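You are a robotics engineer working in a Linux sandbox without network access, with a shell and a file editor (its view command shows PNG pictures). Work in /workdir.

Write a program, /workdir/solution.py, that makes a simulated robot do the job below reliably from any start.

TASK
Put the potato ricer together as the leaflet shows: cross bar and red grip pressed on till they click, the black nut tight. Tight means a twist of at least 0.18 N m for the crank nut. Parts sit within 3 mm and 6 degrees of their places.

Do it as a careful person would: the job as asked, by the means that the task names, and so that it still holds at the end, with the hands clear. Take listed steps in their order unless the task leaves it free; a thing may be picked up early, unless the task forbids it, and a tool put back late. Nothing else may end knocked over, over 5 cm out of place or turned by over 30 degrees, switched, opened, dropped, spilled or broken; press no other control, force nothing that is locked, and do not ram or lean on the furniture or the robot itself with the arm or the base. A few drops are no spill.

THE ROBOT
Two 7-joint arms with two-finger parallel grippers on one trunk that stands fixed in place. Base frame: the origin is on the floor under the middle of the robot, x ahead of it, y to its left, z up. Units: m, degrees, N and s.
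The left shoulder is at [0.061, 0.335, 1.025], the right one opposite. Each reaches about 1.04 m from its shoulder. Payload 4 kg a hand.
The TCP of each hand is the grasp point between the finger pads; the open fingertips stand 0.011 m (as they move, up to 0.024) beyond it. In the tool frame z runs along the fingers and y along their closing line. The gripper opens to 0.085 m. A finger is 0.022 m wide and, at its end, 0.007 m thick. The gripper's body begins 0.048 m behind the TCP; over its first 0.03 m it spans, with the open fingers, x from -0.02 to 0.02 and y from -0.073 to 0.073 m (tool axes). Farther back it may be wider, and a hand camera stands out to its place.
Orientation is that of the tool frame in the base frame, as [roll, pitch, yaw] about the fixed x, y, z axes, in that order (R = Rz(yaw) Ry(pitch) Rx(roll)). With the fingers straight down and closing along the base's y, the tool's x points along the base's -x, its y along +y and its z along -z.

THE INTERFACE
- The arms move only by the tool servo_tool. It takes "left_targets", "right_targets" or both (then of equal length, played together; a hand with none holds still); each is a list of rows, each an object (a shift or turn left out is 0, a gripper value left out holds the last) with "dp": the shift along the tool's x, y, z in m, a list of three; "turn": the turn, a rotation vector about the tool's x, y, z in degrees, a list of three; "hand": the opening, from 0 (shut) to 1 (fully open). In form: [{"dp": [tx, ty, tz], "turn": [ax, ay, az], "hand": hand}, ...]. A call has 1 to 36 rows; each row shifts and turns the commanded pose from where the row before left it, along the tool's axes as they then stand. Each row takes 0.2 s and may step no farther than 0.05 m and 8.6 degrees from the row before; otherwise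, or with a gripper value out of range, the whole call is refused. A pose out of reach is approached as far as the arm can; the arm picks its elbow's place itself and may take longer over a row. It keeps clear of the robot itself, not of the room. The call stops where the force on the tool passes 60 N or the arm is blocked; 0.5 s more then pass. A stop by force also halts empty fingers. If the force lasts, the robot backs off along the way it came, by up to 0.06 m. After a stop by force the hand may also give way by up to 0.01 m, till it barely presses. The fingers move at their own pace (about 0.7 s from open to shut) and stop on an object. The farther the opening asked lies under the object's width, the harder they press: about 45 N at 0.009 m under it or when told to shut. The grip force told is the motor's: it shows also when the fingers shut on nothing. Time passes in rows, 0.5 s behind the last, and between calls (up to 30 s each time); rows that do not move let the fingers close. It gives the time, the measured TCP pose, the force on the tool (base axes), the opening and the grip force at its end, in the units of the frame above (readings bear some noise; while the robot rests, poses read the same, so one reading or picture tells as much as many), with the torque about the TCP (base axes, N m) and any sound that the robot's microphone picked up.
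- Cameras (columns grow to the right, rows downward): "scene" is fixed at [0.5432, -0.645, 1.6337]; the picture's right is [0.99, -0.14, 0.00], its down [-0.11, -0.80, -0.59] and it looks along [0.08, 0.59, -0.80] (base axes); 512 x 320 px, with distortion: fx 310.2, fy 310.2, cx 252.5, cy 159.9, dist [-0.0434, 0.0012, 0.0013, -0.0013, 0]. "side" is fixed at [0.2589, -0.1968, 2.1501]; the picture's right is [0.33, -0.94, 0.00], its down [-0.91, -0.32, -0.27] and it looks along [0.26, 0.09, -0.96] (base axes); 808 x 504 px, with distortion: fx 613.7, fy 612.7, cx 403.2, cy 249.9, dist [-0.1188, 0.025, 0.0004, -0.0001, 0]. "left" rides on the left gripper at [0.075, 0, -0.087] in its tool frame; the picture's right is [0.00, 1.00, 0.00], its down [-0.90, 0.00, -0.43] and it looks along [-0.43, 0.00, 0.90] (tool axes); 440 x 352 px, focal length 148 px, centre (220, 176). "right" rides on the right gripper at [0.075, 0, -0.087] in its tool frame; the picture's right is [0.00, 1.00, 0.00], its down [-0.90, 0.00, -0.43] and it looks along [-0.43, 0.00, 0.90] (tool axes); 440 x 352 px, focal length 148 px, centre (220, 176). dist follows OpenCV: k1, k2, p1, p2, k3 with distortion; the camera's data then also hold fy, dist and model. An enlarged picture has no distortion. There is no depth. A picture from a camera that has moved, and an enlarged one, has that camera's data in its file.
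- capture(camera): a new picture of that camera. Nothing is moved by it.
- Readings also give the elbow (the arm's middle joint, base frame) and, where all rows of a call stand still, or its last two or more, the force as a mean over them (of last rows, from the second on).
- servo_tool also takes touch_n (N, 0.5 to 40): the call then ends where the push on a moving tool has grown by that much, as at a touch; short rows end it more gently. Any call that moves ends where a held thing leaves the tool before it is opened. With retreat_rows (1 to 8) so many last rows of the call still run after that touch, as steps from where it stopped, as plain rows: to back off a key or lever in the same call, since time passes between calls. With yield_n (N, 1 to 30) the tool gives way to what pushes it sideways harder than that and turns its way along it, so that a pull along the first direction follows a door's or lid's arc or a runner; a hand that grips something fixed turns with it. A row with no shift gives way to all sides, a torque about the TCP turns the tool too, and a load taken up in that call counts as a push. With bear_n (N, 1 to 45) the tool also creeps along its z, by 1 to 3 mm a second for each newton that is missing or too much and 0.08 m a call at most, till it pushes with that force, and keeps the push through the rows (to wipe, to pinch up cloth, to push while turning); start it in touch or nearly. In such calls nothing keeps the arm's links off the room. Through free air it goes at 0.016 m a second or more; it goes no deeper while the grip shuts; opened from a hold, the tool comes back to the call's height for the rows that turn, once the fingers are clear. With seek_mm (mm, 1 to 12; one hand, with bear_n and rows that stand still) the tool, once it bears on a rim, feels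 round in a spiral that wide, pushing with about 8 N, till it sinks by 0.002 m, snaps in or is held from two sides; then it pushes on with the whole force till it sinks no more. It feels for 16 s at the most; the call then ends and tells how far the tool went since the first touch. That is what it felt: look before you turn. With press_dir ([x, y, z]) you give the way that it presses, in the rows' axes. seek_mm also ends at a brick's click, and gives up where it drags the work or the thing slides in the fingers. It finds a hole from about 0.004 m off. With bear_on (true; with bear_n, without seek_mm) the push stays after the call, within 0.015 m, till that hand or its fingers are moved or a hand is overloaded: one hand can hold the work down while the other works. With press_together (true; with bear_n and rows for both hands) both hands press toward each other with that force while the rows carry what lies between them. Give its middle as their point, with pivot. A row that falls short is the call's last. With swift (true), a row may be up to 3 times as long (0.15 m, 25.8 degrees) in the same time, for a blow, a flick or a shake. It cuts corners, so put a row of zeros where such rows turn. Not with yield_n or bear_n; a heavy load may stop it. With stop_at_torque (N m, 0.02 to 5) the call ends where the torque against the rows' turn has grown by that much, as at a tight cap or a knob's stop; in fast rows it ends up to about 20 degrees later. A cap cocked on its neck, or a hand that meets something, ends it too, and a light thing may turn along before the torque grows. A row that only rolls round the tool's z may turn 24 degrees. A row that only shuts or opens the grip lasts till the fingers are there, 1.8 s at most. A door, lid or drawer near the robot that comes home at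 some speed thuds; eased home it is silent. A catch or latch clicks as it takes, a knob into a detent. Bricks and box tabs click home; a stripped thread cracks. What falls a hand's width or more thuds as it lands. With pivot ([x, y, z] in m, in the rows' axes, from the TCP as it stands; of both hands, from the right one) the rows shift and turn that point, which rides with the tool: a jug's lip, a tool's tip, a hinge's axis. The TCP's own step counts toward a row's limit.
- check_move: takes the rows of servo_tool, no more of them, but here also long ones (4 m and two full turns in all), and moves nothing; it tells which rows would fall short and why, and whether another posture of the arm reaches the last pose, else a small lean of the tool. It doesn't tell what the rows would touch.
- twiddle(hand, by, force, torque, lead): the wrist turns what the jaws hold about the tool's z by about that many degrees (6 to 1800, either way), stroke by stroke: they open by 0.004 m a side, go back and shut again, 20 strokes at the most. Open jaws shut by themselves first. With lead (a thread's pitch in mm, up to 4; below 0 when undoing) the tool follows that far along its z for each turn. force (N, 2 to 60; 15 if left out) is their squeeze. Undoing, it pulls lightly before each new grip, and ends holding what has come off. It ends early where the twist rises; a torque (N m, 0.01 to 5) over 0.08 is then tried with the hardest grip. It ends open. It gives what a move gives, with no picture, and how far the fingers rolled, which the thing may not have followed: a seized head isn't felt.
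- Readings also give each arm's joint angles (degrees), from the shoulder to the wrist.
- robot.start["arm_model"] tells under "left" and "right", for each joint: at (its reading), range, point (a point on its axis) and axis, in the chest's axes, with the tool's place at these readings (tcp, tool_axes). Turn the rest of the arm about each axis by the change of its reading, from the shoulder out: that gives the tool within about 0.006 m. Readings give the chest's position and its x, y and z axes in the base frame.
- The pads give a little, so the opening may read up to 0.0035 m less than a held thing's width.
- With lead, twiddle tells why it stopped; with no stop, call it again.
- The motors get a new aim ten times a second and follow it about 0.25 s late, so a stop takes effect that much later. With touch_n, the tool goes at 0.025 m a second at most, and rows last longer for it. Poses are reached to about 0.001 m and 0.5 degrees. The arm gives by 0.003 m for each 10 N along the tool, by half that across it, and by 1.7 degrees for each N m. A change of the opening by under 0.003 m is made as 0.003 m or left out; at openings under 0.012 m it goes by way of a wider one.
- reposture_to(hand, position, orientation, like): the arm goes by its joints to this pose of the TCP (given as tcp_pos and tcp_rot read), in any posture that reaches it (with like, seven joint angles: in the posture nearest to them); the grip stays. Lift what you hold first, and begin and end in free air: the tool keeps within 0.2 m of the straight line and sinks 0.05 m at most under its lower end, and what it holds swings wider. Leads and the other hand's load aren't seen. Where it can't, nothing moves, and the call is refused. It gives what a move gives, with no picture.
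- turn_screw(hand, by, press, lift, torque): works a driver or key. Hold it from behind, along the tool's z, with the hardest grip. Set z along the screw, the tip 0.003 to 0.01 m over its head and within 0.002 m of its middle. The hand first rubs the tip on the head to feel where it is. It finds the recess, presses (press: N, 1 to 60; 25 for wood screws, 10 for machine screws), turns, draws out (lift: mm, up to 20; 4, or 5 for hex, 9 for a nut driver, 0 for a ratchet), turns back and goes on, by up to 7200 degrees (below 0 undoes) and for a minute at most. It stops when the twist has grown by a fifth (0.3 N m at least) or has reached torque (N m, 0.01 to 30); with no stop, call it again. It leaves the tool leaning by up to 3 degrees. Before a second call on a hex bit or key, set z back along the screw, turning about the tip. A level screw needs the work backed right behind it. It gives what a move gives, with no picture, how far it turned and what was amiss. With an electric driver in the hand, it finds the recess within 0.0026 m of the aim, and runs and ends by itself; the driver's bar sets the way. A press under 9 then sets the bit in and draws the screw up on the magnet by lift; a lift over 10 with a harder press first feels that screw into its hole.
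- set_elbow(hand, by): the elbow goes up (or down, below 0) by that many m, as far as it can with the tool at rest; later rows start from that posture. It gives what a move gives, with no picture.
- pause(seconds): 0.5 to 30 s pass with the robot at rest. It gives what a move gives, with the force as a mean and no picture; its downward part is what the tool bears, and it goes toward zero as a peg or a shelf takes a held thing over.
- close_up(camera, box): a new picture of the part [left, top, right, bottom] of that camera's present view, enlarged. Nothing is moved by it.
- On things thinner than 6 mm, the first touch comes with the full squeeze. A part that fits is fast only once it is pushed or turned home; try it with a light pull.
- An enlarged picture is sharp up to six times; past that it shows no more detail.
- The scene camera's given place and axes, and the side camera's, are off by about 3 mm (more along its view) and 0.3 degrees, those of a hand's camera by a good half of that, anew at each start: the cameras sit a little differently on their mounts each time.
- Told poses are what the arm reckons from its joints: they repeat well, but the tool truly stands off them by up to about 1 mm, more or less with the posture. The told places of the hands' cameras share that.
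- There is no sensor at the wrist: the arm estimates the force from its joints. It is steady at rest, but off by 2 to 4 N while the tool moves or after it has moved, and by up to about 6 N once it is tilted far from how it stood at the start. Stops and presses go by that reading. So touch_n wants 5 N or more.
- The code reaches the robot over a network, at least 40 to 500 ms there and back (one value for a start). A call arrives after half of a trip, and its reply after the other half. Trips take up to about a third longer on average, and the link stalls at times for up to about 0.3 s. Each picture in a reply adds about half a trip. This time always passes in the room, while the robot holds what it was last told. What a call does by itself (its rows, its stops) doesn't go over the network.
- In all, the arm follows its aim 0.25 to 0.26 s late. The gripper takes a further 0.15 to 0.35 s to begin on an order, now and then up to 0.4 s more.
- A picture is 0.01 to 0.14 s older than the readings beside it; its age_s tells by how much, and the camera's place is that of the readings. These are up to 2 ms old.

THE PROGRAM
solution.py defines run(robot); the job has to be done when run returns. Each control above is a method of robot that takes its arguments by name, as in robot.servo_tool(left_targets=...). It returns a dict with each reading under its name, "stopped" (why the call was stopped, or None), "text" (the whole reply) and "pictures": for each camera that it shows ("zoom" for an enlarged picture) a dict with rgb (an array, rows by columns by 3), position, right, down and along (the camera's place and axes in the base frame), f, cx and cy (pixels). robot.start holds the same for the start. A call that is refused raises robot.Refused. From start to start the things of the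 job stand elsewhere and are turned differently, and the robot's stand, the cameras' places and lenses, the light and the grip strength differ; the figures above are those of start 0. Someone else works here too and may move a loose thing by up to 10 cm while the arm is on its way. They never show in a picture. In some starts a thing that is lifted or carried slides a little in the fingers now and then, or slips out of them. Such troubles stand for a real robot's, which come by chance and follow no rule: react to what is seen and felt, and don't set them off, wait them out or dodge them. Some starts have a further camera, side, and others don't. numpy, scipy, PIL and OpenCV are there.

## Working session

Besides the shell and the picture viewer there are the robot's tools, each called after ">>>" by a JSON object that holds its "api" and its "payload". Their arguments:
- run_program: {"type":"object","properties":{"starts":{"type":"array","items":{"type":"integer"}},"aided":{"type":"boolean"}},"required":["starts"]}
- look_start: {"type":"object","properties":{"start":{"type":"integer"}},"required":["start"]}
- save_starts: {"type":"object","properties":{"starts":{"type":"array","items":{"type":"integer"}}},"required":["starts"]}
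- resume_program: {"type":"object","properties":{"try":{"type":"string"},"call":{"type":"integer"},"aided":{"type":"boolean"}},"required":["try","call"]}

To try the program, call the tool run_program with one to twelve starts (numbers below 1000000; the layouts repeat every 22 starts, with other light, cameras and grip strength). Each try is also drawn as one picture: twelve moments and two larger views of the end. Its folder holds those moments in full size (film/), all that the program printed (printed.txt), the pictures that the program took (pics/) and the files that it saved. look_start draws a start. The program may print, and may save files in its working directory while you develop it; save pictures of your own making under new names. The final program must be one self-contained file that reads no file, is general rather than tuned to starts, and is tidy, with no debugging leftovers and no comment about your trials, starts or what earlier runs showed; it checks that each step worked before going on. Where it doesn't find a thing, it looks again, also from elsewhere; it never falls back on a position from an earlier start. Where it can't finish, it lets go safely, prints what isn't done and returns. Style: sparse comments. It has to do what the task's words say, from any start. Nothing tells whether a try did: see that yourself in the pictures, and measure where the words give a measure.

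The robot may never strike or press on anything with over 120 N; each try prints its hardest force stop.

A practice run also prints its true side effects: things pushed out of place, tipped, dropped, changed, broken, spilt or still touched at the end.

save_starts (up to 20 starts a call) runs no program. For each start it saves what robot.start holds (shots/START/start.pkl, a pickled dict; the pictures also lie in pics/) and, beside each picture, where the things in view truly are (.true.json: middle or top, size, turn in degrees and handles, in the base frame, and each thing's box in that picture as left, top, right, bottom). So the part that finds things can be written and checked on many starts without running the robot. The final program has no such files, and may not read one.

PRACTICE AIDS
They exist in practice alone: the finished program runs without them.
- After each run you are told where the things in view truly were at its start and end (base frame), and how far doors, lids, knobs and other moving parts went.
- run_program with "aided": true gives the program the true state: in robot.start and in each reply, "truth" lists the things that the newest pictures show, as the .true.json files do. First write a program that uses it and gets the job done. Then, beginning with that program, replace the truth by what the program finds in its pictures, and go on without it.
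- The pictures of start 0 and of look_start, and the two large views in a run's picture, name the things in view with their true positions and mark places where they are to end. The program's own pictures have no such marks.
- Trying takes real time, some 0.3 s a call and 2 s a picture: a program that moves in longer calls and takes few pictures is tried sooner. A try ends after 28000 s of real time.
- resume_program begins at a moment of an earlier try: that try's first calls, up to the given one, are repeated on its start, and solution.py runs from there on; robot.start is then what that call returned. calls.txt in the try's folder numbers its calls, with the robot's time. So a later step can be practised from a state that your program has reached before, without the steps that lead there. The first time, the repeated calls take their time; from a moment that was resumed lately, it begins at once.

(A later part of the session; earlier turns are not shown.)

```bash
cd /workdir; sed -n 286,560p dev/src/60_job.py
```

```text
    def room(self, hand, obstacles, tool, gap=0.0):
        room = obstacles.room(tool, max(gap, hand.gap))
        if hand.held:
            name, T = hand.held[0], tool @ hand.held[1]
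            slid = (obstacles.part_room(name, shifted(T, -sag * UP)) for sag in np.arange(0, PARTS[name].sag + 0.001, 0.02))
            room = min(room, *slid, apply(T, MODELS[name].corners)[:, 2].min() - TABLE)
        return room

    def travel(self, hand, goal, gap=None, within=0.002):
        """Goes to a pose by the lowest route that is clear, and above all loose parts if it is long."""
        obstacles, here = self.obstacles(hand), hand.aimed()
        ends = [self.room(hand, obstacles, T, gap or 0) for T in (here, goal)]
        tops = [apply(T, MODELS[n].corners)[:, 2].max() for n, T in self.places.items()
                if n not in ('bowl', *self.fitted) and not (hand.held and hand.held[0] == n)]
        hang = (here[2, 3] - apply(here @ hand.held[1], MODELS[hand.held[0]].corners)[:, 2].min()) if hand.held else 0
        far = norm((goal - here)[:2, 3]) > 0.13
        lowest = max(tops + [TABLE]) + max(hang, 0.028) + 0.012 if far else 0
        routes, detours = [[goal]] if min(here[2, 3], goal[2, 3]) >= lowest else [], []
        for height in np.arange(max(lowest, min(here[2, 3], goal[2, 3])), 1.2, 0.025):
            up, over = (hand.pulled_in(shifted(T, UP * max(height - T[2, 3], 0))) for T in (here, goal))
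            a, b = hand.coordinates(up), hand.coordinates(over)
            routes.append([up, hand.pulled_in(pose((a + b)[:3] / 2, tool_axes(*(a + b)[3:] / 2))), over, goal])
            detours.append([up, *[hand.pulled_in(pose(c[:3], tool_axes(c[3]))) for c in (a, (a + b) / 2, b)], over, goal])
        best = (np.inf, None)
        for cost, route in [(0.05 * k + extra, r) for extra, kind in ((0, routes), (20, detours)) for k, r in enumerate(kind)]:
            for point in hand.course(route, 0.015, 8)[1:]:
                T = pose(point[:3], tool_axes(*point[3:]))
                room = self.room(hand, obstacles, T, gap or 0)
                wish = min(0.02, *(spare - 0.002 + 0.15 * norm((T - end)[:2, 3]) for spare, end in zip(ends, (here, goal))))
                blocked = room < min(wish, 0.003) - 0.001 or norm(T[:3, 3] - WRIST * T[:3, 2] - hand.shoulder) > REACH + 0.008
                cost += np.inf if blocked else (max(wish - room, 0) / 0.008) ** 2
                if cost >= best[0]:
                    break
            else:
                best = (cost, route)
        if best[1] is None:
            raise Trouble(f'the {hand.name} hand has no free way')
        hand.move(*best[1], gap=gap, within=within)

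    def let_go(self, hand, name, T):
        """Opens the fingers and lifts them clear of the part that now stands at T."""
        hand.held, self.places[name] = None, T
        hand.jaws(hand.gap + 0.013)
        self.withdraw(hand, name)

    def withdraw(self, hand, name):
        tops = [apply(self.places[n], MODELS[n].corners)[:, 2].max() for n in (self.fitted if name in self.fitted else [name])]
        here, obstacles = hand.aimed(), self.obstacles(hand)
        height = max(max(tops) + 0.04 - here[2, 3], 0.01)
        ways = [UP * height, here[:3, 2] * height / here[2, 2]]
        way = max(ways, key=lambda w: min(obstacles.room_along(shifted(here, w / 3), hand.gap, w * 2 / 3), 0.004)
                  - float(hand.strain(shifted(here, w)) == np.inf))
        hand.move(shifted(here, way), within=0.005)

    # ------------------------------------------------------------ the steps

    def seat(self, name, yaw):
        """The pose of a part on the assembly, with a yaw as near to the given one as it may have."""
        under = self.places[self.target(name)[1]]
        if name in ('bar', 'crank'):
            yaw += wrap(yaw_of(self.places['bowl' if name == 'bar' else 'paddle']) - yaw, 180)
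        return upright(at(apply(under, (CRANK_RADIUS * (name == 'grip'), 0, 0)), PARTS[name].seat), yaw)

    def seats(self, name):
        if name == 'paddle':
            handy = bearing(self.places['bowl'][:3, 3] - self.hands[0].shoulder)
            return [(self.seat(name, handy + a), (wrap(a, 180) / 40) ** 2) for a in HEADINGS]
        if name in ('bar', 'crank'):
            first = yaw_of(self.seat(name, 0))
            return [(self.seat(name, first + a), 0) for a in (0, 180)]
        return [(self.seat(name, a), 0) for a in HEADINGS]

    def planner(self, name):
        return Planner(self.hands, name, self.things(name), self.seats(name), self.barred)

    def reach_for(self, name):
        """Plans a move, and looks at the part from close by until the plan suits what it sees."""
        for _ in range(12):
            T = self.places[name]
            move, final = self.planner(name).plan(T, self.table_room)
            hand, tool, gap = move.hand, move.grasp.tool, move.grasp.width + SPREAD
            above, end = shifted(tool, move.approach), move.goal @ inverse(T) @ tool
            self.park(self.rig.other(hand), hand.tool, tool, end)
            if not hand.can([above, tool, above, shifted(end, UP * (PARTS[name].entry + 0.01 - PARTS[name].seat if final else 0.03)), end]):
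                if hand.flipped():
                    self.park(hand)
                else:
                    self.barred.append((hand, tool))
                continue
            hand.gap, was = gap, hand.gap
            lookout = self.vantage(hand, above, MODELS[name], T, self.things(name))
            hand.gap = was
            self.travel(hand, lookout, gap)
            seen = self.places[name] = self.inspect(hand, name, tool[:3, 3])
            tool = seen @ inverse(T) @ tool
            distance, angle = apart(seen, T)
            if (distance < 0.015 and angle < 20 and hand.strain(tool) < np.inf
                    and Obstacles(self.things(name)).room_along(tool, gap, move.approach) > 0.002):
                return move._replace(grasp=move.grasp._replace(tool=tool)), final
        raise Trouble(f'no hand can get at the {NAMES[name]}')

    def grasp(self, hand, name, grasp, approach):
        (tool, width, _), T = grasp, self.places[name]
        self.barred.append((hand, tool))
        self.travel(hand, shifted(tool, approach), None if abs(hand.gap - width - SPREAD) < 0.003 else width + SPREAD, 0.001)
        blocked = hand.feel(-approach, 10) and hand.miss(tool)[0] > 0.004
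        if not blocked:
            hand.move(tool, within=0.001)
            hand.jaws(0)
        if not blocked and min(width, PARTS[name].width) - 0.003 < hand.gap < width + 0.004:
            G = inverse(hand.tool) @ T
            G[1, 3] = (inverse(tool) @ T)[1, 3]
            hand.held = (name, G)
            self.shown, _, shows = self.held_pose(hand, G)
            if shows or self.rig.other(hand).held:
                self.barred.pop()
                return
        hand.held = None
        hand.jaws(width + SPREAD)
        hand.move(shifted(tool, approach))
        raise Trouble(f"the fingers {'touched something above' if blocked else 'missed'} the {NAMES[name]}")

    def take(self, name, move):
        hand = move.hand
        self.grasp(hand, name, move.grasp, move.approach)
        if norm(move.slide):
            hand.move(shifted(hand.aimed(), 0.002 * UP))
            if hand.feel(move.slide, 9):
                raise Trouble(f'the {NAMES[name]} is caught')
        hand.move(shifted(hand.aimed(), 0.025 * UP), within=0.005)

    def hand_over(self, giver, goal):
        """Turns a part over: the other hand takes it from the opposite side and sets it down."""
        name, taker = giver.held[0], self.rig.other(giver)
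        self.travel(giver, goal @ inverse(giver.held[1]))
        self.follow_slide(giver)
        T = giver.tool @ giver.held[1]
        tool = min(receptions(name, T), key=lambda tool: taker.strain(tool) + 9 * (not taker.can([tool])))
        self.places[name], lying = T, self.places[name]
        try:
            self.grasp(taker, name, Grasp(tool, PARTS[name].width, False), -0.06 * tool[:3, 2])
        finally:
            self.places[name] = resting(name, STANDING) if taker.held else lying
        giver.held = None
        giver.jaws(giver.gap + SPREAD)
        giver.move(shifted(giver.aimed(), -0.06 * giver.tool[:3, 2]), within=0.005)
        self.park(giver, taker.tool)
        self.put_down(taker)

    def follow_slide(self, hand):
        """Takes account of how the held part has slid in the fingers."""
        for _ in range(3):
            (name, G), (shown, gain, _) = hand.held, self.held_pose(hand, self.shown)
            if gain < 0.06:
                return
            hand.held, self.shown = (name, shown @ inverse(self.shown) @ G), shown

    def set_down(self, hand, goal):
        name = hand.held[0]
        self.travel(hand, shifted(goal @ inverse(hand.held[1]), 0.02 * UP))
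        self.follow_slide(hand)
        hand.move(shifted(goal @ inverse(hand.held[1]), 0.008 * UP))
        hand.feel(-0.018 * UP, 6)
        self.let_go(hand, name, goal)

    def put_down(self, hand):
        """Sets the held part on a free spot, as it lay or upright."""
        (name, G), obstacles = hand.held, self.obstacles(hand)
        T = hand.tool @ G
        spots = self.planner(name).spots(self.table_room, T[:3, 3])
        goals = [upright(spot, yaw) @ resting(name, R) for spot in spots for yaw in HEADINGS for R in (self.places[name][:3, :3], STANDING)]

        def cost(goal):
            tool = goal @ inverse(G)
            cramped = crowding(obstacles.room_along(tool, hand.gap + 0.013, 0.03 * UP))
            return hand.strain(tool) + 20 * (tool[2, 2] > -0.3) + 3 * min(cramped, 9) + apart(goal, T)[1] / 20 + 5 * apart(goal, T)[0]

        self.set_down(hand, min(goals, key=cost))

    @staticmethod
    def over_seat(hand):
        return (hand.tool @ hand.held[1])[2, 3] - PARTS[hand.held[0]].seat

    def probe(self, hand, tool):
        """Lifts a caught part a little and lowers it at places around, so that it is neither dragged nor tipped."""
        name = hand.held[0]
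        for angle in (0, 180, 60, 240, 120, 300):
            height = self.over_seat(hand)
            if height < PARTS[name].slack:
                return
            aside = shifted(tool, (height + 0.003) * UP + CLICKING[name] * unit(angle))
            hand.move(shifted(hand.aimed(), 0.003 * UP), aside, within=0.0005)
            hand.feel(-(height + 0.010) * UP)

    def seek(self, hand, free):
        """Lets a caught part feel its way down."""
        slack = PARTS[hand.held[0]].slack
        for _ in range(4):
            before = self.over_seat(hand)
            if before < slack:
                return
            hand.seek()
            hand.ease(free)
            if self.over_seat(hand) > slack:
                hand.feel(-(self.over_seat(hand) + 0.005) * UP, 9)
            if self.over_seat(hand) > before - 0.0015:
                return

    def insert(self, hand, goal):
        """Brings the held part down to its seat; gives its pose there and the force reading in free air."""
        (name, G), part = hand.held, PARTS[hand.held[0]]
        rise = part.entry - part.seat
        lift = max(rise + 0.012, 0.858 - part.seat)
        for attempt in range(3):
            self.sight(hand, name, hand.pulled_in(shifted(goal @ inverse(hand.held[1]), (lift + part.sag) * UP)))
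            goal = self.seat(name, yaw_of(goal))
            self.follow_slide(hand)
            if apart(hand.held[1], G)[1] > 12:
                raise Trouble(f'the {NAMES[name]} has tipped in the fingers')
            tool = goal @ inverse(hand.held[1])
            hand.move(shifted(tool, lift * UP), shifted(tool, (rise + 0.004) * UP), within=0.0005)
            free = hand.force
            hand.feel(-(rise + 0.011) * UP)
            if name in CLICKING:
                self.probe(hand, tool)
            if name not in CLICKING or name == 'bar' and attempt:
                self.seek(hand, free)
            if self.over_seat(hand) < part.slack:
                self.follow_slide(hand)
            if -0.005 < self.over_seat(hand) < part.slack:
                drag = at((hand.tool - tool)[:3, 3], 0)
                self.bowl_is_at(shifted(self.places['bowl'], drag))
                return shifted(goal, drag), free
            hand.move(shifted(hand.aimed(), (lift - self.over_seat(hand)) * UP), within=0.004)
        raise Trouble(f'the {NAMES[name]} does not go on')

    def fit_on(self, hand, goal):
        name, self.clicks_before, self.last_hold = hand.held[0], self.rig.clicks, (hand, hand.held[1])
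        T, free = self.insert(hand, goal)
        hand.bear(18 if name in CLICKING else 8)
        hand.ease(free)
        self.fitted.append(name)
        self.let_go(hand, name, T)

    def fit_anew(self, name):
        """Takes the topmost part off again, which lets the shaft stand up straight, and puts it back."""
        (hand, G), part = self.last_hold, PARTS[name]
        self.park(self.rig.other(hand))
        self.sight(hand, name, hand.pulled_in(shifted(self.places[name] @ inverse(G), 0.06 * UP)))
        T = self.places[name] = self.seat(name, yaw_of(self.places[name]))
        self.grasp(hand, name, Grasp(T @ inverse(G), part.width, True), 0.05 * UP)
        self.fitted.remove(name)
        hand.move(shifted(hand.aimed(), (part.entry - part.seat + 0.012) * UP), within=0.004)
        self.fit_on(hand, T)

    def clicked(self):
        return self.rig.clicks > self.clicks_before

    def press_home(self, name):
        """Presses with the fingertips on the bar, either side of its hub, or on top of the grip until it clicks."""
        gap, height, headings, clear = 0.0, MODELS[name].corners[:, 2].max(), HEADINGS, 0.033
        if name == 'bar':
            gap, height, headings, clear = 0.034, 0.014, yaw_of(self.places[name]) + np.array([90, 270]), 0.043

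        def on_top(heading, tilt):
            return pinch(self.places[name][:3, 3], self.places[name][2, 3] + height, heading, tilt, gap, corner=0.009)

        _, hand, heading, tilt = min(((h.strain(shifted(on_top(a, t), clear * UP)) + (t / 12) ** 2 + sum(h.miss(on_top(a, t)) * np.array([10, 0.02])), h, a, t)
                                      for h in self.hands for a in headings for t in TILTS), key=lambda o: o[0])
        self.park(self.rig.other(hand))
        if hand.miss(on_top(heading, tilt))[0] > 0.1:
            self.sight(hand, name, hand.pulled_in(shifted(on_top(heading, tilt), (clear + 0.012) * UP)))
            self.places[name] = self.seat(name, yaw_of(self.places[name]))
        tool = on_top(heading, tilt)
```

```bash
cd /workdir; cat dev/src/40_hand.py; cat dev/e15.py
```

```text
# ---------------------------------------------------------------- the hands

class Trouble(Exception):
    """A step didn't work; it may be tried anew after a fresh look."""


# The libraries raise the others at a picture that shows too little to work on.
SETBACKS = (Trouble, ValueError, RuntimeError, cv2.error)
REACH = 0.728
WRIST = 0.3095
FULL_GAP = 0.085
POSTURE = [0, 5, 0, 100, 0, 54, 0]


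class Hand:
    def __init__(self, rig, name):
        self.rig, self.name, self.side = rig, name, 1 if name == 'left' else -1
        start = rig.robot.start
        self.shoulder = np.array(start['chest position']) + np.array([0.061, 0.335 * self.side, 0]) @ np.array(start['chest axes'])
        self.read(start)
        self.lens = View(start['pictures'][name])
        self.lens_axes = self.lens.axes @ self.tool[:3, :3]
        self.mount = apply(inverse(self.tool), self.lens.eye)
        self.aim = np.r_[self.tool[:3, 3], tool_angles(self.tool[:3, :3], -90 * self.side)]
        self.held = None
        self.home = pose((0.51, 0.35 * self.side, 1.08), tool_axes(0, 22))
        self.aside = pose((0.45, 0.62 * self.side, 1.10), tool_axes(35 * self.side, 22))

    def read(self, reply):
        if self.name + '_tcp_pos' in reply:
            self.tool = pose(reply[self.name + '_tcp_pos'], Rotation.from_euler('xyz', reply[self.name + '_tcp_rot'], degrees=True).as_matrix())
            self.force = np.array(reply[self.name + '_wrist_force'], float)
            self.gap = reply[self.name + '_finger_gap']
            self.joints = np.array(reply[self.name + '_joint angles'], float)

    def strain(self, poses):
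        """A cost for tool poses that grows toward the limits of the arm and is infinite beyond them."""
        arm = poses[..., :3, 3] - WRIST * poses[..., :3, 2] - self.shoulder
        length = norm(arm)
        swing = np.abs(wrap(np.degrees(np.arctan2(poses[..., 1, 0], poses[..., 0, 0]) - np.arctan2(arm[..., 1], arm[..., 0]))))
        across = np.maximum(-self.side * poses[..., 1, 3] - 0.15, 0)
        cost = (np.maximum(length - 0.67, 0) / 0.035) ** 2 + (swing / 130) ** 2 + (across / 0.2) ** 2
        return np.where((length < REACH) & (length > 0.33) & (swing < 150), cost, np.inf)

    def pulled_in(self, T):
        arm = T[:3, 3] - WRIST * T[:3, 2] - self.shoulder
        excess = norm(arm[:2]) - np.sqrt(max((REACH - 0.003) ** 2 - arm[2] ** 2, 0.01))
        return shifted(T, -max(excess, 0) * unit(bearing(arm)))

    def coordinates(self, T):
        return np.r_[T[:3, 3], tool_angles(T[:3, :3], bearing(T[:3, 3] - WRIST * T[:3, 2] - self.shoulder))]

    def course(self, poses, step=0.04, turn=8.0, count=1):
        """The coordinates along straight legs from the present aim through the poses."""
        points = [self.aim]
        for T in poses:
            a, b = points[-1], self.coordinates(T)
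            n = int(np.ceil(max(norm(b[:3] - a[:3]) / step, norm(b[3:] - a[3:]) / turn, count)))
            points += list(np.linspace(a, b, n + 1)[1:])
        return points

    @staticmethod
    def rows(course):
        rows = []
        for a, b in zip(course, course[1:]):
            back = tool_axes(*a[3:]).T
            rows.append({'dp': (back @ (b[:3] - a[:3])).tolist(),
                         'turn': Rotation.from_matrix(back @ tool_axes(*b[3:])).as_rotvec(degrees=True).tolist()})
        return rows

    def can(self, poses):
        rows = self.rows(self.course(poses, 0.3, 45))[:36]
        try:
            return 'fall short' not in self.rig.robot.check_move(**{self.name + '_targets': rows})['text']
        except self.rig.robot.Refused:
            return True

    def sync(self):
        self.aim = self.coordinates(self.tool)

    def flipped(self):
        return self.joints[5] < 0

    def restore_posture(self):
        """At rest, takes the arm to the posture that is farthest from its limits if it has drifted far from that."""
        drift = np.abs(self.joints - POSTURE)
        if self.joints[1] < 0 or drift.max() > 100 or drift[3:].max() > 40:
            orientation = Rotation.from_matrix(self.home[:3, :3]).as_euler('xyz', degrees=True)
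            with contextlib.suppress(self.rig.robot.Refused):
                self.rig.read(self.rig.robot.reposture_to(hand=self.name, position=self.home[:3, 3].tolist(),
                                                          orientation=orientation.tolist(), like=POSTURE))
                self.sync()

    def play(self, rows, **options):
        """Runs rows and tells why they stopped. Only a stop that the options ask for is no trouble."""
        stopped = None
        for k in range(0, len(rows), 36):
            stopped = self.rig.servo({self.name + '_targets': rows[k:k + 36], **options})
            if stopped:
                break
        if stopped or 'bear_n' in options:
            self.sync()
        if stopped and 'left the tool' in stopped:
            next((hand for hand in self.rig.hands if f'({hand.name} hand)' in stopped), self).lose()
        if stopped and not set(options) - {'swift'}:
            raise Trouble(f'the {self.name} hand met something on its way')
        return stopped

    def lose(self):
        what = 'the ' + NAMES[self.held[0]] if self.held else 'something'
        self.rig.fallen.update(self.held[:1] if self.held else ())
        self.held = None
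        for _ in range(3):
            self.rig.servo({self.name + '_targets': [{'hand': 0.6}, {}, {}]})
            if self.gap > 0.045:
                break
        self.sync()
        raise Trouble(f'{what} slipped out of the {self.name} hand')

    def follow(self, poses, gap=None, step=0.04, turn=8.0, rest=0, **options):
        course = self.course(poses, step, turn)
        rows = self.rows(course) + [{} for _ in range(rest)]
        if gap is not None:
            rows[0]['hand'] = float(np.clip(gap / FULL_GAP, 0, 1))
        self.aim = course[-1]
        return self.play(rows, **options)

    def miss(self, T):
        return apart(T, self.tool)

    def move(self, *poses, gap=None, within=0.002):
        """Moves through free air and corrects until the measured pose is the last one."""
        self.follow(poses, gap, step=0.03 if self.held else 0.045)
        for _ in range(3):
            distance, angle = self.miss(poses[-1])
            if distance < within and angle < 0.3 + 200 * within:
                return
            if distance > 0.03:
                break
            self.sync()
            self.follow(poses[-1:])
        if self.miss(poses[-1])[0] > max(within, 0.004):
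            self.sync()
            raise Trouble(f'the {self.name} hand fell short of its pose')

    def aimed(self):
        return pose(self.aim[:3], tool_axes(*self.aim[3:]))

    def feel(self, shift, force=7):
        """Moves on slowly and tells whether it touched something."""
        return bool(self.follow([shifted(self.aimed(), shift)], step=0.004, touch_n=force))

    def giving(self):
        """The way that the arm gives under a push from below. Pressing against that way puts no side load on a thing."""
        return UP + 0.25 * unit(bearing(self.tool[:3, 3] - self.shoulder))

    def bear(self, force, rows=4):
        self.play([{} for _ in range(rows)], bear_n=force, press_dir=(-self.giving() @ self.tool[:3, :3]).tolist())

    def seek(self):
        self.play([{} for _ in range(4)], bear_n=10, seek_mm=3, press_dir=(-self.tool[2, :3]).tolist())

    def ease(self, free):
        """Rises until the push on the tool is back at its reading in free air."""
        for _ in range(3):
            push = self.force[2] - free[2]
            if push < 5:
                break
            self.follow([shifted(self.aimed(), self.giving() * push * 0.00025)])
        self.sync()

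    def jaws(self, gap):
        self.play([{'hand': float(np.clip(gap / FULL_GAP, 0, 1))}])

    def blockers(self, tool):
        held = [(MODELS[self.held[0]], tool @ self.held[1])] if self.held else []
        return [(hand_model(round(self.gap * 1000), 11), tool)] + held

    def hidden(self, tool, points, things):
        """Which points the camera would not see with the tool in a pose."""
        eye = apply(tool, self.mount)
        local = (points - eye) @ (self.lens_axes @ tool[:3, :3].T).T
        hidden = (np.abs(local[:, :2]) > [1.4, 1.1] * local[:, 2:]).any(1)
        for model, T in self.blockers(tool) + things:
            hidden |= model.hides(T, points, eye)
        return hidden

    def picture(self, box):
        reply = self.rig.robot.close_up(camera=self.name, box=[float(v) for v in box])
        self.rig.read(reply)
        return View(reply['pictures']['zoom'], apply(self.tool, self.mount), self.blockers(self.tool))

    def look(self, point, radius):
        """An enlarged picture of the surroundings of a point."""
        local = self.lens_axes @ (apply(inverse(self.tool), point) - self.mount)
        size, depth = self.lens.size, max(local[2], 0.02)
        half = np.clip(self.lens.f * radius * norm(local) / depth ** 2, size[1] / 12, size[1] / 2) * size / size[1]
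        centre = np.clip(self.lens.centre + self.lens.f * local[:2] / depth, half, size - half)
        return self.picture([*(centre - half), *(centre + half)])

    def calibrate(self):
        """Finds where the camera sits from the edges of the open fingers."""
        view = self.look(apply(self.tool, (0, 0, -0.005)), 0.043)
        view.blockers = []
        fit = Fit([view], pad_model(self.gap), self.tool, [(axis, 0.007) for axis in self.tool[:3, :3].T], stiffness=0.005)
        if fit.score > 0.35:
            self.mount = self.mount - apply(inverse(self.tool), fit.T[:3, 3])
        return fit.score > 0.35


class Rig:
    def __init__(self, robot):
        self.robot, self.clicks, self.fallen = robot, 0, set()
        self.hands = [Hand(self, 'left'), Hand(self, 'right')]

    def other(self, hand):
        return self.hands[hand is self.hands[0]]

    def read(self, reply):
        for hand in self.hands:
            hand.read(reply)
        heard = ' '.join(line for line in reply['text'].splitlines() if line.startswith('heard'))
        self.clicks += 'snap' in heard or 'click' in heard

    def servo(self, arguments):
        try:
            reply = self.robot.servo_tool(**arguments)
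        except self.robot.Refused as refusal:
            for hand in self.hands:
                hand.sync()
            raise Trouble(f'a move was refused: {refusal}')
        self.read(reply)
        return reply['stopped']

    def move_both(self, poses):
        count = max(len(hand.course([T])) for hand, T in zip(self.hands, poses))
        courses = [hand.course([T], count=count) for hand, T in zip(self.hands, poses)]
        for k in range(0, count, 36):
            stopped = self.servo({hand.name + '_targets': hand.rows(course[k:k + 37]) for hand, course in zip(self.hands, courses)})
            for hand, course in zip(self.hands, courses):
                hand.aim = course[min(k + 36, count)]
                if stopped:
                    hand.sync()
            if stopped:
                raise Trouble('the hands were stopped on their way')

import glob,re,sys
import numpy as np
num=r'(-?\d+\.?\d*)'
for d in sorted(glob.glob('/workdir/runs/0[3-9]*_start*')):
    if int(d.split('/')[-1][:3]) not in (37,46,51,56,57,60,61,63,64): continue
    try: L=open(d+'/log.txt').read().splitlines()
    except OSError: continue
    prev=None; first=True; plan=''
    for i,l in enumerate(L):
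        if '] plan' in l: first=True; plan=re.findall(r'\[ *-?\d+\. +(-?\d+)\. +-?\d+\.\]',l)
        m=re.search(r'held (\w+) ([\d.]+) gain ([-\d.]+) gap \S+ d \[(.*?)\] rot (\S+) \| nominal err \[(.*?)\] yaw \S+ tilt (\S+)/(\S+)',l)
        if not m: continue
        n,sc,g,dd,rot,e,t0,t1=m.groups(); e=np.array(e.split(),float); g=float(g)
        if not first and (g>=.06 or (prev and prev[0]>=.06) or (abs(e[2])>3 and not (prev and abs(prev[1])>3))):
            print(d.split('/')[-1][:3]+'_'+d.split('start')[-1],l.split(']')[0][1:],n,plan,sc,'gain',g,'d',dd,'rot',rot,'err',e,'tilt',t0,t1)
        prev=(g if not first else 0,e[2]); first=False
```

```bash
cd /workdir; cat dev/src/30_fit.py; cat dev/debug.py; cat dev/build.sh
```

```text
# ---------------------------------------------------------------- fitting models to pictures

DIRECTIONS = 12


class View:
    def __init__(self, picture, eye=None, blockers=()):
        self.rgb = np.asarray(picture['rgb'])
        self.eye = np.asarray(picture['position'] if eye is None else eye, float)
        self.axes = np.array([picture['right'], picture['down'], picture['along']], float)
        self.f, self.centre = picture['f'], np.array([picture['cx'], picture['cy']]) - 0.5
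        self.size = np.array(self.rgb.shape[1::-1])
        self.blockers = list(blockers)
        self._edges = {}

    def project(self, points):
        local = (points - self.eye) @ self.axes.T
        return self.centre + self.f * local[..., :2] / np.maximum(local[..., 2:], 1e-3)

    def on_plane(self, pixels, z):
        pixels = np.asarray(pixels, float)
        ray = np.concatenate([(pixels - self.centre) / self.f, np.ones(pixels.shape[:-1] + (1,))], -1) @ self.axes
        return self.eye + ray * (z - self.eye[2]) / np.minimum(ray[..., 2:], -1e-3)

    def shows(self, points, others=()):
        pixels = self.project(points)
        seen = ((pixels > 3) & (pixels < self.size - 4)).all(-1)
        for model, T in (*self.blockers, *others):
            seen[seen] = ~model.hides(T, points[seen], self.eye)
        return seen

    def edges(self, slack):
        """Edge strength for each direction, stacked; slack (pixels) widens the ridges."""
        if slack not in self._edges:
            self._edges[slack] = self._spread(slack) if slack else self._ridges()
        return self._edges[slack]

    def _ridges(self):
        r, g, b = cv2.split(cv2.GaussianBlur(np.log(self.rgb.astype(np.float32) + 30), (0, 0), 0.9))
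        channels = cv2.merge([(r + g + b) / 3, (r + g) / 2 - b, 0.7 * (r - g)])
        gx, gy = (cv2.Scharr(channels, cv2.CV_32F, *d) / 32 for d in ((1, 0), (0, 1)))
        xx, xy, yy = (gx * gx).sum(2), (gx * gy).sum(2), (gy * gy).sum(2)
        strength = np.sqrt(xx + yy)
        scale = cv2.GaussianBlur(cv2.dilate(strength, np.ones((5, 5))), (0, 0), 1) + 2.5 * np.median(strength) + 0.004
        along = []
        for k in range(DIRECTIONS):
            c, s = (float(v) for v in unit(180 * k / DIRECTIONS)[:2])
            along.append(np.sqrt(np.maximum(c * c * xx + 2 * c * s * xy + s * s * yy, 0)))
        return np.vstack([np.maximum(along[k] - along[k - DIRECTIONS // 2], 0) / scale for k in range(DIRECTIONS)])

    def _spread(self, slack):
        disk = cv2.getStructuringElement(cv2.MORPH_ELLIPSE, (2 * slack - 1,) * 2)
        return cv2.GaussianBlur(cv2.dilate(self.edges(0), disk), (0, 0), 0.6 * slack)

    def respond(self, points, tangents, slack):
        pixels = self.project(points)
        run = self.project(points + 1e-4 * tangents) - pixels
        k = np.round(np.arctan2(run[..., 0], -run[..., 1]) / np.pi * DIRECTIONS) % DIRECTIONS
        inside = ((pixels > 1) & (pixels < self.size - 2)).all(-1)
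        u, v = pixels[..., 0].astype(np.float32), (pixels[..., 1] + k * self.size[1]).astype(np.float32)
        return cv2.remap(self.edges(slack), u, v, cv2.INTER_LINEAR) * inside


class Fit:
    """Searches the pose in which a model's edges lie best on the edges of one or more views.

    shifts and turns list the freedoms as (direction, range in m) and (axis, range in degrees).
    """

    def __init__(self, views, model, T, shifts, turns=(), others=(), pivot=None, stiffness=0.02):
        self.views, self.model, self.others, self.stiffness = views, model, others, stiffness
        self.start, self.pivot = T, apply(T, model.middle) if pivot is None else pivot
        self.moves = np.array([np.r_[np.multiply(d, r), 0, 0, 0] for d, r in shifts] +
                              [np.r_[0, 0, 0, np.multiply(a, np.radians(r))] for a, r in turns])
        self.T, self.score, self.seen = T, 0.0, 0.0
        if self._sample(T):
            self._search()

    def _poses(self, values):
        move = values @ self.moves
        R = Rotation.from_rotvec(move[:, 3:]).as_matrix()
        return R @ self.start[:3, :3], self.pivot + move[:, :3] + R @ (self.start[:3, 3] - self.pivot)

    def _sample(self, T):
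        self.samples, total = [], 0
        for view in self.views:
            points, tangents = self.model.outline(T, view.eye, 2.5 / view.f)
            seen = np.flatnonzero(view.shows(apply(T, points), self.others))
            total += len(points)
            if len(seen):
                self.samples.append((view, points[seen], tangents[seen]))
        count = sum(len(s[1]) for s in self.samples)
        self.seen = count / max(total, 1)
        return count >= 8

    def _rate(self, values, slack):
        R, p = self._poses(values)
        R, responses = R.transpose(0, 2, 1), []
        thin = 1 + sum(len(s[1]) for s in self.samples) // (120 if slack else 500)
        for view, points, tangents in self.samples:
            responses.append(view.respond(points[::thin] @ R + p[:, None], tangents[::thin] @ R, slack))
        return np.hstack(responses).mean(1) - self.stiffness * (values ** 2).sum(1)

    def _pixels(self):
        """How far the edges travel over the range of each freedom."""
        R, p = self._poses(0.01 * np.eye(len(self.moves)))
        travel = [norm(v.project(pts @ R.transpose(0, 2, 1) + p[:, None]) - v.project(apply(self.start, pts)))
                  for v, pts, _ in self.samples]
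        return np.maximum(100 * np.percentile(np.hstack(travel), 80, axis=1), 1.0)

    def _climb(self, value, step, slack, rounds):
        around = np.array(list(itertools.product((0, -1, 1), repeat=len(value))))
        for _ in range(rounds):
            values = np.clip(value + around * step, -1.2, 1.2)
            rates = self._rate(values, slack)
            value = values[rates.argmax()]
            if rates.argmax() == 0:
                break
        return value, rates.max()

    def _search(self):
        pixels = self._pixels()
        slack = next((s for s in (2, 4, 8) if np.prod(2 * np.ceil(pixels / (1.5 * s)) + 1) < 12000), 16)
        axes = [np.linspace(-1, 1, 2 * int(np.ceil(n / (1.5 * slack))) + 1) for n in pixels]
        grid = np.array(list(itertools.product(*axes)))
        rates = np.concatenate([self._rate(part, slack) for part in np.array_split(grid, 1 + len(grid) // 2000)])
        tried = []
        for _ in range(min(len(grid), 3 + slack)):
            value = grid[rates.argmax()]
            rates[np.abs((grid - value) * pixels).max(1) < 2 * slack] = -9
            for s in (8, 4, 2):
                if s <= slack:
                    value, _ = self._climb(value, 0.6 * s / pixels, s, 4)
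            tried.append(self._climb(value, 0.7 / pixels, 0, 6))
        value = max(tried, key=lambda t: t[1])[0]
        for step in (0.5, 0.2, 0.07):
            self.T = pose(*[x[0] for x in self._poses(value[None])][::-1])
            if not self._sample(self.T):
                return
            value, rate = self._climb(value, step / pixels, 0, 12)
        self.T = pose(*[x[0] for x in self._poses(value[None])][::-1])
        self.score = rate + self.stiffness * (value ** 2).sum()


def level(reach):
    return [((1, 0, 0), reach), ((0, 1, 0), reach)]



# ======== debug wrapper (not in the final program)
import time as _time, pickle as _pickle, sys as _sys, traceback as _tb
np.set_printoptions(precision=4, suppress=True, linewidth=200)
_D = dict(t=0, truth={}, n=0, calls=0, fits=[], depth=0)
_LOG = open('log.txt', 'w', buffering=1)
def _log(*a): _LOG.write(' '.join(str(x) for x in (f"[{_D['t']:.0f}|{_D['calls']}]", *a)).replace('np.float64', '') + '\n')
_print = print
def print(*a):
    if 'Trying' in str(a[0]) and not isinstance(_sys._getframe(1).f_locals.get('trouble'), Trouble): _tb.print_exception(_sys._getframe(1).f_locals.get('trouble'), file=_LOG)
    _print(f"[{_D['t']:.0f}]", *a); _log('!!', *a, *[h.joints.round() for h in _D['job'].hands])
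def _tp(n):
    t = _D['truth'].get({'crank': 'arm'}.get(n, n))
    if not t: return None
    c = np.array(t['centre']); y = t['yaw']
    if n == 'bowl': c = c + 0.0497 * unit(y) + 0.009 * unit(y + 90)
    return c, y, t['tilt'], t['foot_top_z']
def _err(n, T):
    t = _tp(n)
    if not t: return ''
    m = T[:3, 3] if n == 'bowl' else apply(T, MODELS[n].middle)
    return f"err {((m - t[0]) * 1000).round(1)[:2 if n == 'bowl' else 3]} yaw {wrap(yaw_of(T) - t[1]):.1f} tilt {lean_of(T):.1f}/{t[2]} z {t[3]}"
_read = Rig.read
def _r(self, reply):
    _read(self, reply); _D['t'] = reply.get('time_s', _D['t'])
    for t in reply.get('truth') or []: _D['truth'][t['name'].split()[-1]] = t
    for h in self.hands:
        if h.name + '_ft_torque' in reply: h.torque = reply[h.name + '_ft_torque']
    extra = [l for l in reply['text'].splitlines() if l.startswith(('heard', 'the left tool went', 'the right tool went'))]
    extra += [l[:150] for l in reply['text'].splitlines() if 'out of reach' in l]
    if reply['stopped'] and 'as much as was asked' not in reply['stopped']: extra.append(reply['stopped'][:110])
    if extra: _log('   *', ' | '.join(extra))
Rig.read = _r
_finit = Fit.__init__
def _f(self, views, model, T, *a, **k):
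    _finit(self, views, model, T, *a, **k); _D['fits'].append(self)
Fit.__init__ = _f
def _shot(tag, fit):
    ims = []
    for v in fit.views:
        im = np.ascontiguousarray(v.rgb[..., ::-1]).copy()
        P = apply(fit.T, fit.model.outline(fit.T, v.eye, 5 / v.f)[0]); P = P[v.shows(P, fit.others)]
        for u in v.project(P): cv2.circle(im, (int(round(u[0])), int(round(u[1]))), 0, (0, 255, 0), -1)
        cv2.putText(im, f"{_D['t']:.0f} {tag} {fit.score:.2f}", (3, 340), 0, 0.5, (0, 0, 255), 1); ims.append(im)
    _D['n'] += 1
    cv2.imwrite(f"dbg_{_D['n']:03d}_{tag}.jpg", np.hstack(ims[:2]))
    _pickle.dump(dict(views=[dict(rgb=v.rgb, position=v.eye, right=v.axes[0], down=v.axes[1], along=v.axes[2], f=v.f, cx=v.centre[0] + .5, cy=v.centre[1] + .5) for v in fit.views[:2]],
                      T=fit.T, start=fit.start, score=fit.score, truth=dict(_D['truth']), hands=[(h.tool, h.gap, h.held) for h in _D['job'].hands], places=dict(_D['job'].places), fitted=list(_D['job'].fitted)), open(f"dbg_{_D['n']:03d}_{tag}.pkl", 'wb'))
def _wrap(cls, name, after=None, before=None):
    if not hasattr(cls, name): return
    f = getattr(cls, name)
    def g(self, *a, **k):
        n0 = len(_D['fits']); _D['depth'] += 1
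        if before: before(self, *a, **k)
        try:
            r = f(self, *a, **k)
            if after: after(self, r, _D['fits'][n0:], *a, **k)
            return r
        except Trouble:
            if len(_D['fits']) > n0 and name in ('inspect', 'sight', 'over_nut', 'track_bowl', 'verify'): _shot('FAIL' + name, _D['fits'][-1]); _log('fail', name, [round(x.score, 2) for x in _D['fits'][n0:]][-6:])
            raise
        finally:
            _D['depth'] -= 1
            if not _D['depth']: _D['fits'].clear()
    setattr(cls, name, g)
def _ang(T): return tool_angles(T[:3, :3], 0).round()
def _a_insp(s, r, F, hand, name, *a):
    f = F[-1]; _shot('insp_' + name, f); _log('  inspect', name, round(f.score, 2), f'seen {f.seen:.2f}', _err(name, r))
def _a_bowl(s, r, F, hand):
    _log(f'  bowl moved {r[0] * 1000:.1f} score {F[0].score:.2f}', _err('bowl', s.places['bowl']))
    if F[0].score < .35: _shot('bowl', F[0])
def _a_sight(s, r, F, hand, name, *a):
    u = s.target(name)[1]; _shot('sight_' + name, F[-1]); _log('  sight', u, f'{F[-1].score:.2f} seen {F[-1].seen:.2f} d', ((F[-1].T - F[-1].start)[:2, 3] * 1000).round(1), _err(u, s.places[u]))
def _a_held(s, r, F, hand, G):
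    n = hand.held[0]; _shot('held_' + n, F[-1]); D = r[0] @ inverse(hand.held[1]); m = apply(hand.held[1], MODELS[n].middle)
    _log('  held', n, f'{F[-1].score:.2f} gain {r[1]:.2f} gap {hand.gap} d', ((apply(D, m) - m) * 1000).round(1), f'rot {np.degrees(np.arcsin(D[0, 2])):.1f} | nominal', _err(n, hand.tool @ hand.held[1]))
def _a_plan(s, r, F, T, *a):
    m = r[0]; _log('plan', s.name, m.hand.name, f'cost {m.cost:.1f}', 'FINAL' if r[1] else 'stage', m.grasp.tool[:3, 3].round(3), _ang(m.grasp.tool), '->', m.goal[:3, 3].round(3), _ang(m.goal @ inverse(T) @ m.grasp.tool), 'slide', m.slide[:2].round(2))
def _a_feel(s, r, F, shift, force=7):
    if s.held or r: _log(f'   feel {r} f', s.force.round(1), f'h {((s.tool @ s.held[1])[2, 3] - PARTS[s.held[0]].seat) * 1000:.1f}' if s.held else s.tool[:3, 3])
def _a_bear(s, r, F, force, *a, **k):
    _log(f'   bear {force} {k} f', s.force.round(1), f'h {((s.tool @ s.held[1])[2, 3] - PARTS[s.held[0]].seat) * 1000:.1f}' if s.held else s.tool[:3, 3])
def _a_move(s, r, F, *poses, gap=None, within=0.002):
    if within < 0.0008: _log('   aligned', ((s.tool - poses[-1])[:3, 3] * 1000).round(2), f'{s.miss(poses[-1])[1]:.2f}deg')
def _a_interp(s, r, F, views):
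    if _D['t'] > 20: _log('truth', {n: (t['centre'], t['yaw'], t['tilt']) for n, t in _D['truth'].items() if n not in s.fitted and n not in ('leaflet', 'bowl')})
    _log('survey', len(views), {n: (s.places[n][:2, 3].round(3).tolist(), round(yaw_of(s.places[n])), round(lean_of(s.places[n]))) for n in r if n not in s.fitted})
def _rel():
    n, c = _tp('nut'), _tp('crank')
    return f"nut-crank {wrap(n[1] - c[1]):.0f} crank {c[1]:.0f} nz {n[3][0]}" if n and c else ''
def _b_grasp(s, hand): _D['free'] = s.rig.other(hand).force
def _a_swing(s, r, F, hand, heading, tilt, pace=8.0, press=0):
    if press: _D["pf"] = hand.force
    if hand.gap < .033 and 'free' in _D and s.wound >= RUN_DOWN and 'grip' not in s.fitted:
        o = s.rig.other(hand); d = o.force - _D['free']; tw = d @ unit(bearing(o.tool[:3, 3] - s.places['nut'][:3, 3]) - 80) * .072
        _log(f'   swing w{s.wound:.0f} {hand.aim[3]:.0f} t{tilt} twist {tw:.2f}', d.round(1), 'tq', round(hand.torque[2], 2), 'f', hand.force.round(1), _yaws())
def _a_stroke(s, r, F, hand, stop, *a): _D['twist'] = r[-1]; _log(f'  stroke wound {s.wound:.0f}', np.round(r, 2), 'post after', (stop.force - _D['free']).round(1), _D.pop('pf', ''), _yaws())
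_wrap(Job, 'grasp_nut', None, _b_grasp); _wrap(Job, 'stroke', _a_stroke)
def _a_crank(s, r, F, view):
    r = r[0]; k = next(i for i, f in enumerate(F) if f.T is r); _shot('crank', F[k - 1]); _log('  crank', f'{F[k - 1].score:.2f} {F[k].score:.2f} ends', sorted([round(f.score, 2) for f in F[::2]])[::-1][:4], _err('crank', r))
_wrap(Job, 'crank_from', _a_crank)
def _a_nut(s, r, F, hand):
    F = [f for f in F if f.model is MODELS['nut']]
    _shot('nut', F[-1]); _log('  nut', hand.name, f'{F[-1].score:.2f}', _err('nut', s.places['nut']), 'crank', round(yaw_of(s.places['crank']), 1), _err('crank', s.places['crank']))
def _a_ident(s, r, F, hand, name):
    F = [f for f in F if len(f.others)]
    _log('  ident', hand.name, name, sorted([round(f.score, 2) for f in F])[::-1][:4], (f'{r.score:.2f} seen {r.seen:.2f} ' + _err(name, r.T)) if r else 'NO')
    if not r or r.views[0].eye[2] > 1.1: _shot(('ident_' if r else 'NOident_') + name, r or F[0])
_wrap(Job, 'identify', _a_ident)
_wrap(Job, 'inspect', _a_insp); _wrap(Job, 'track_bowl', _a_bowl); _wrap(Job, 'sight', _a_sight); _wrap(Job, 'held_pose', _a_held)
_wrap(Planner, 'plan', _a_plan); _wrap(Hand, 'feel', _a_feel); _wrap(Hand, 'bear', _a_bear); _wrap(Hand, 'seek', lambda s, r, F: _a_bear(s, r, F, 'seek')); _wrap(Hand, 'move', _a_move)
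_wrap(Job, 'interpret', _a_interp); _wrap(Job, 'swing', _a_swing); _wrap(Job, 'over_nut', _a_nut)
_wrap(Job, 'settle_over_nut', lambda s, r, F, hand, things: _log('settle', hand.name, r, _yaws(), 'post', round(bearing(things[0][1][:3, 3] - s.places['nut'][:3, 3])))); _wrap(Job, 'wind_back', lambda s, r, F, *a: s.wound < RUN_DOWN and _log('  back', round(s.wound), _yaws()))
_wrap(Hand, 'restore_posture', lambda s, r, F: np.abs(_D['j'] - s.joints).max() > 1 and _log('  * repostured', s.name, _D['j'].round(), s.joints.round(), s.miss(s.home)), lambda s: _D.update(j=s.joints))
_wrap(Hand, 'calibrate', lambda s, r, F: _log('calib', s.name, round(F[0].score, 2), (s.mount * 1000).round(1)))
_wrap(Hand, 'can', lambda s, r, F, *a: r or _log('   cannot', s.name, a[0][-1][:3, 3], _ang(a[0][-1])))
class _Proxy:
    def __init__(s, robot, start): s.r, s.start, s.Refused = robot, start, robot.Refused
    def __getattr__(s, n):
        def call(**k):
            _D['calls'] += 1; return getattr(s.r, n)(**k)
        return call
def _snap(job, name, action):
    _D['step'] = _D.get('step', -1) + 1
    keep = ('mount', 'lens_axes', 'aim', 'shoulder', 'tool', 'gap', 'joints', 'force')
    st = dict(merged=True, step=_D['step'], calls=_D['calls'], start=job.rig.robot.start, clicks=job.rig.clicks, hands=[{k: getattr(h, k) for k in keep} for h in job.hands],
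              job={k: v for k, v in vars(job).items() if k in ('places', 'fitted', 'wound', 'clicks_before', 'doubted')},
              leaflet=job.leaflet and (job.leaflet[0].corners, job.leaflet[1]), table=job.table_room and job.table_room.__self__.table)
    _pickle.dump(st, open(f"state_{_D['step']}_{_D['calls']}.pkl", 'wb')); _log('STEP', _D['step'], name)
_wrap(Job, 'attempt', None, _snap)
def _yaws():
    p, c, n, b = (_tp(k) for k in ('paddle', 'crank', 'nut', 'bowl'))
    return f"c-p {wrap(c[1] - p[1], 180):.0f} n-p {wrap(n[1] - p[1]):.0f} c-b {wrap(c[1] - b[1]):.0f} n {n[0][:2]} {n[3][0]} tilt {c[2]}" if p and c and n else ''
def run(robot):
    st = RESUME and _pickle.load(open(RESUME, 'rb'))
    fresh = st and 'step' not in st
    if st and not fresh and 'merged' not in st: st['step'] -= (st['step'] >= 4) + (st['step'] >= 10)
    job = _D['job'] = Job(_Proxy(robot, st if fresh else st['start'] if st else robot.start))
    if fresh:
        st = None; job.rig.read(robot.pause(seconds=0.5))
        for h in job.hands: h.sync()
    if st:
        for h, v in zip(job.hands, st['hands']): vars(h).update(v)
        vars(job).update(st['job']); job.rig.clicks = st['clicks']; _D.update(calls=st['calls'], step=st['step'] - 1)
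        job.leaflet = st['leaflet'] and (Model(plain=[st['leaflet'][0] * 1000]), st['leaflet'][1])
        sv = Survey.__new__(Survey); sv.table = st['table']; job.table_room = sv.inside
        job.begin = lambda: None
    job.steps = lambda f=job.steps: f()[st['step'] if st else 0:STOP_AFTER or None]
    if 'experiment' in globals(): experiment(job)
    try: job.run()
    except Exception: _tb.print_exc(file=_sys.stdout); _tb.print_exc(file=_LOG)
    print(_yaws(), 'clicks', job.rig.clicks, 'twist', round(_D.get('twist', 0), 2), 'cpu', round(_time.process_time()))
#!/bin/bash
# build.sh [final | N] [STATE.pkl|-] [extra.py]  (N = stop after N steps, 0 = all)
cd /workdir
if [ "$1" = final ]; then cat dev/src/*.py > solution.py; else
  R=None; [ -n "$2" ] && [ "$2" != - ] && R="'$(realpath $2)'"
  (cat dev/src/*.py dev/debug.py; [ -n "$3" ] && cat $3; echo "STOP_AFTER = ${1:-0}"; echo "RESUME = $R") > solution.py; fi
python -c "import ast;ast.parse(open('solution.py').read())" && wc -l solution.py
```

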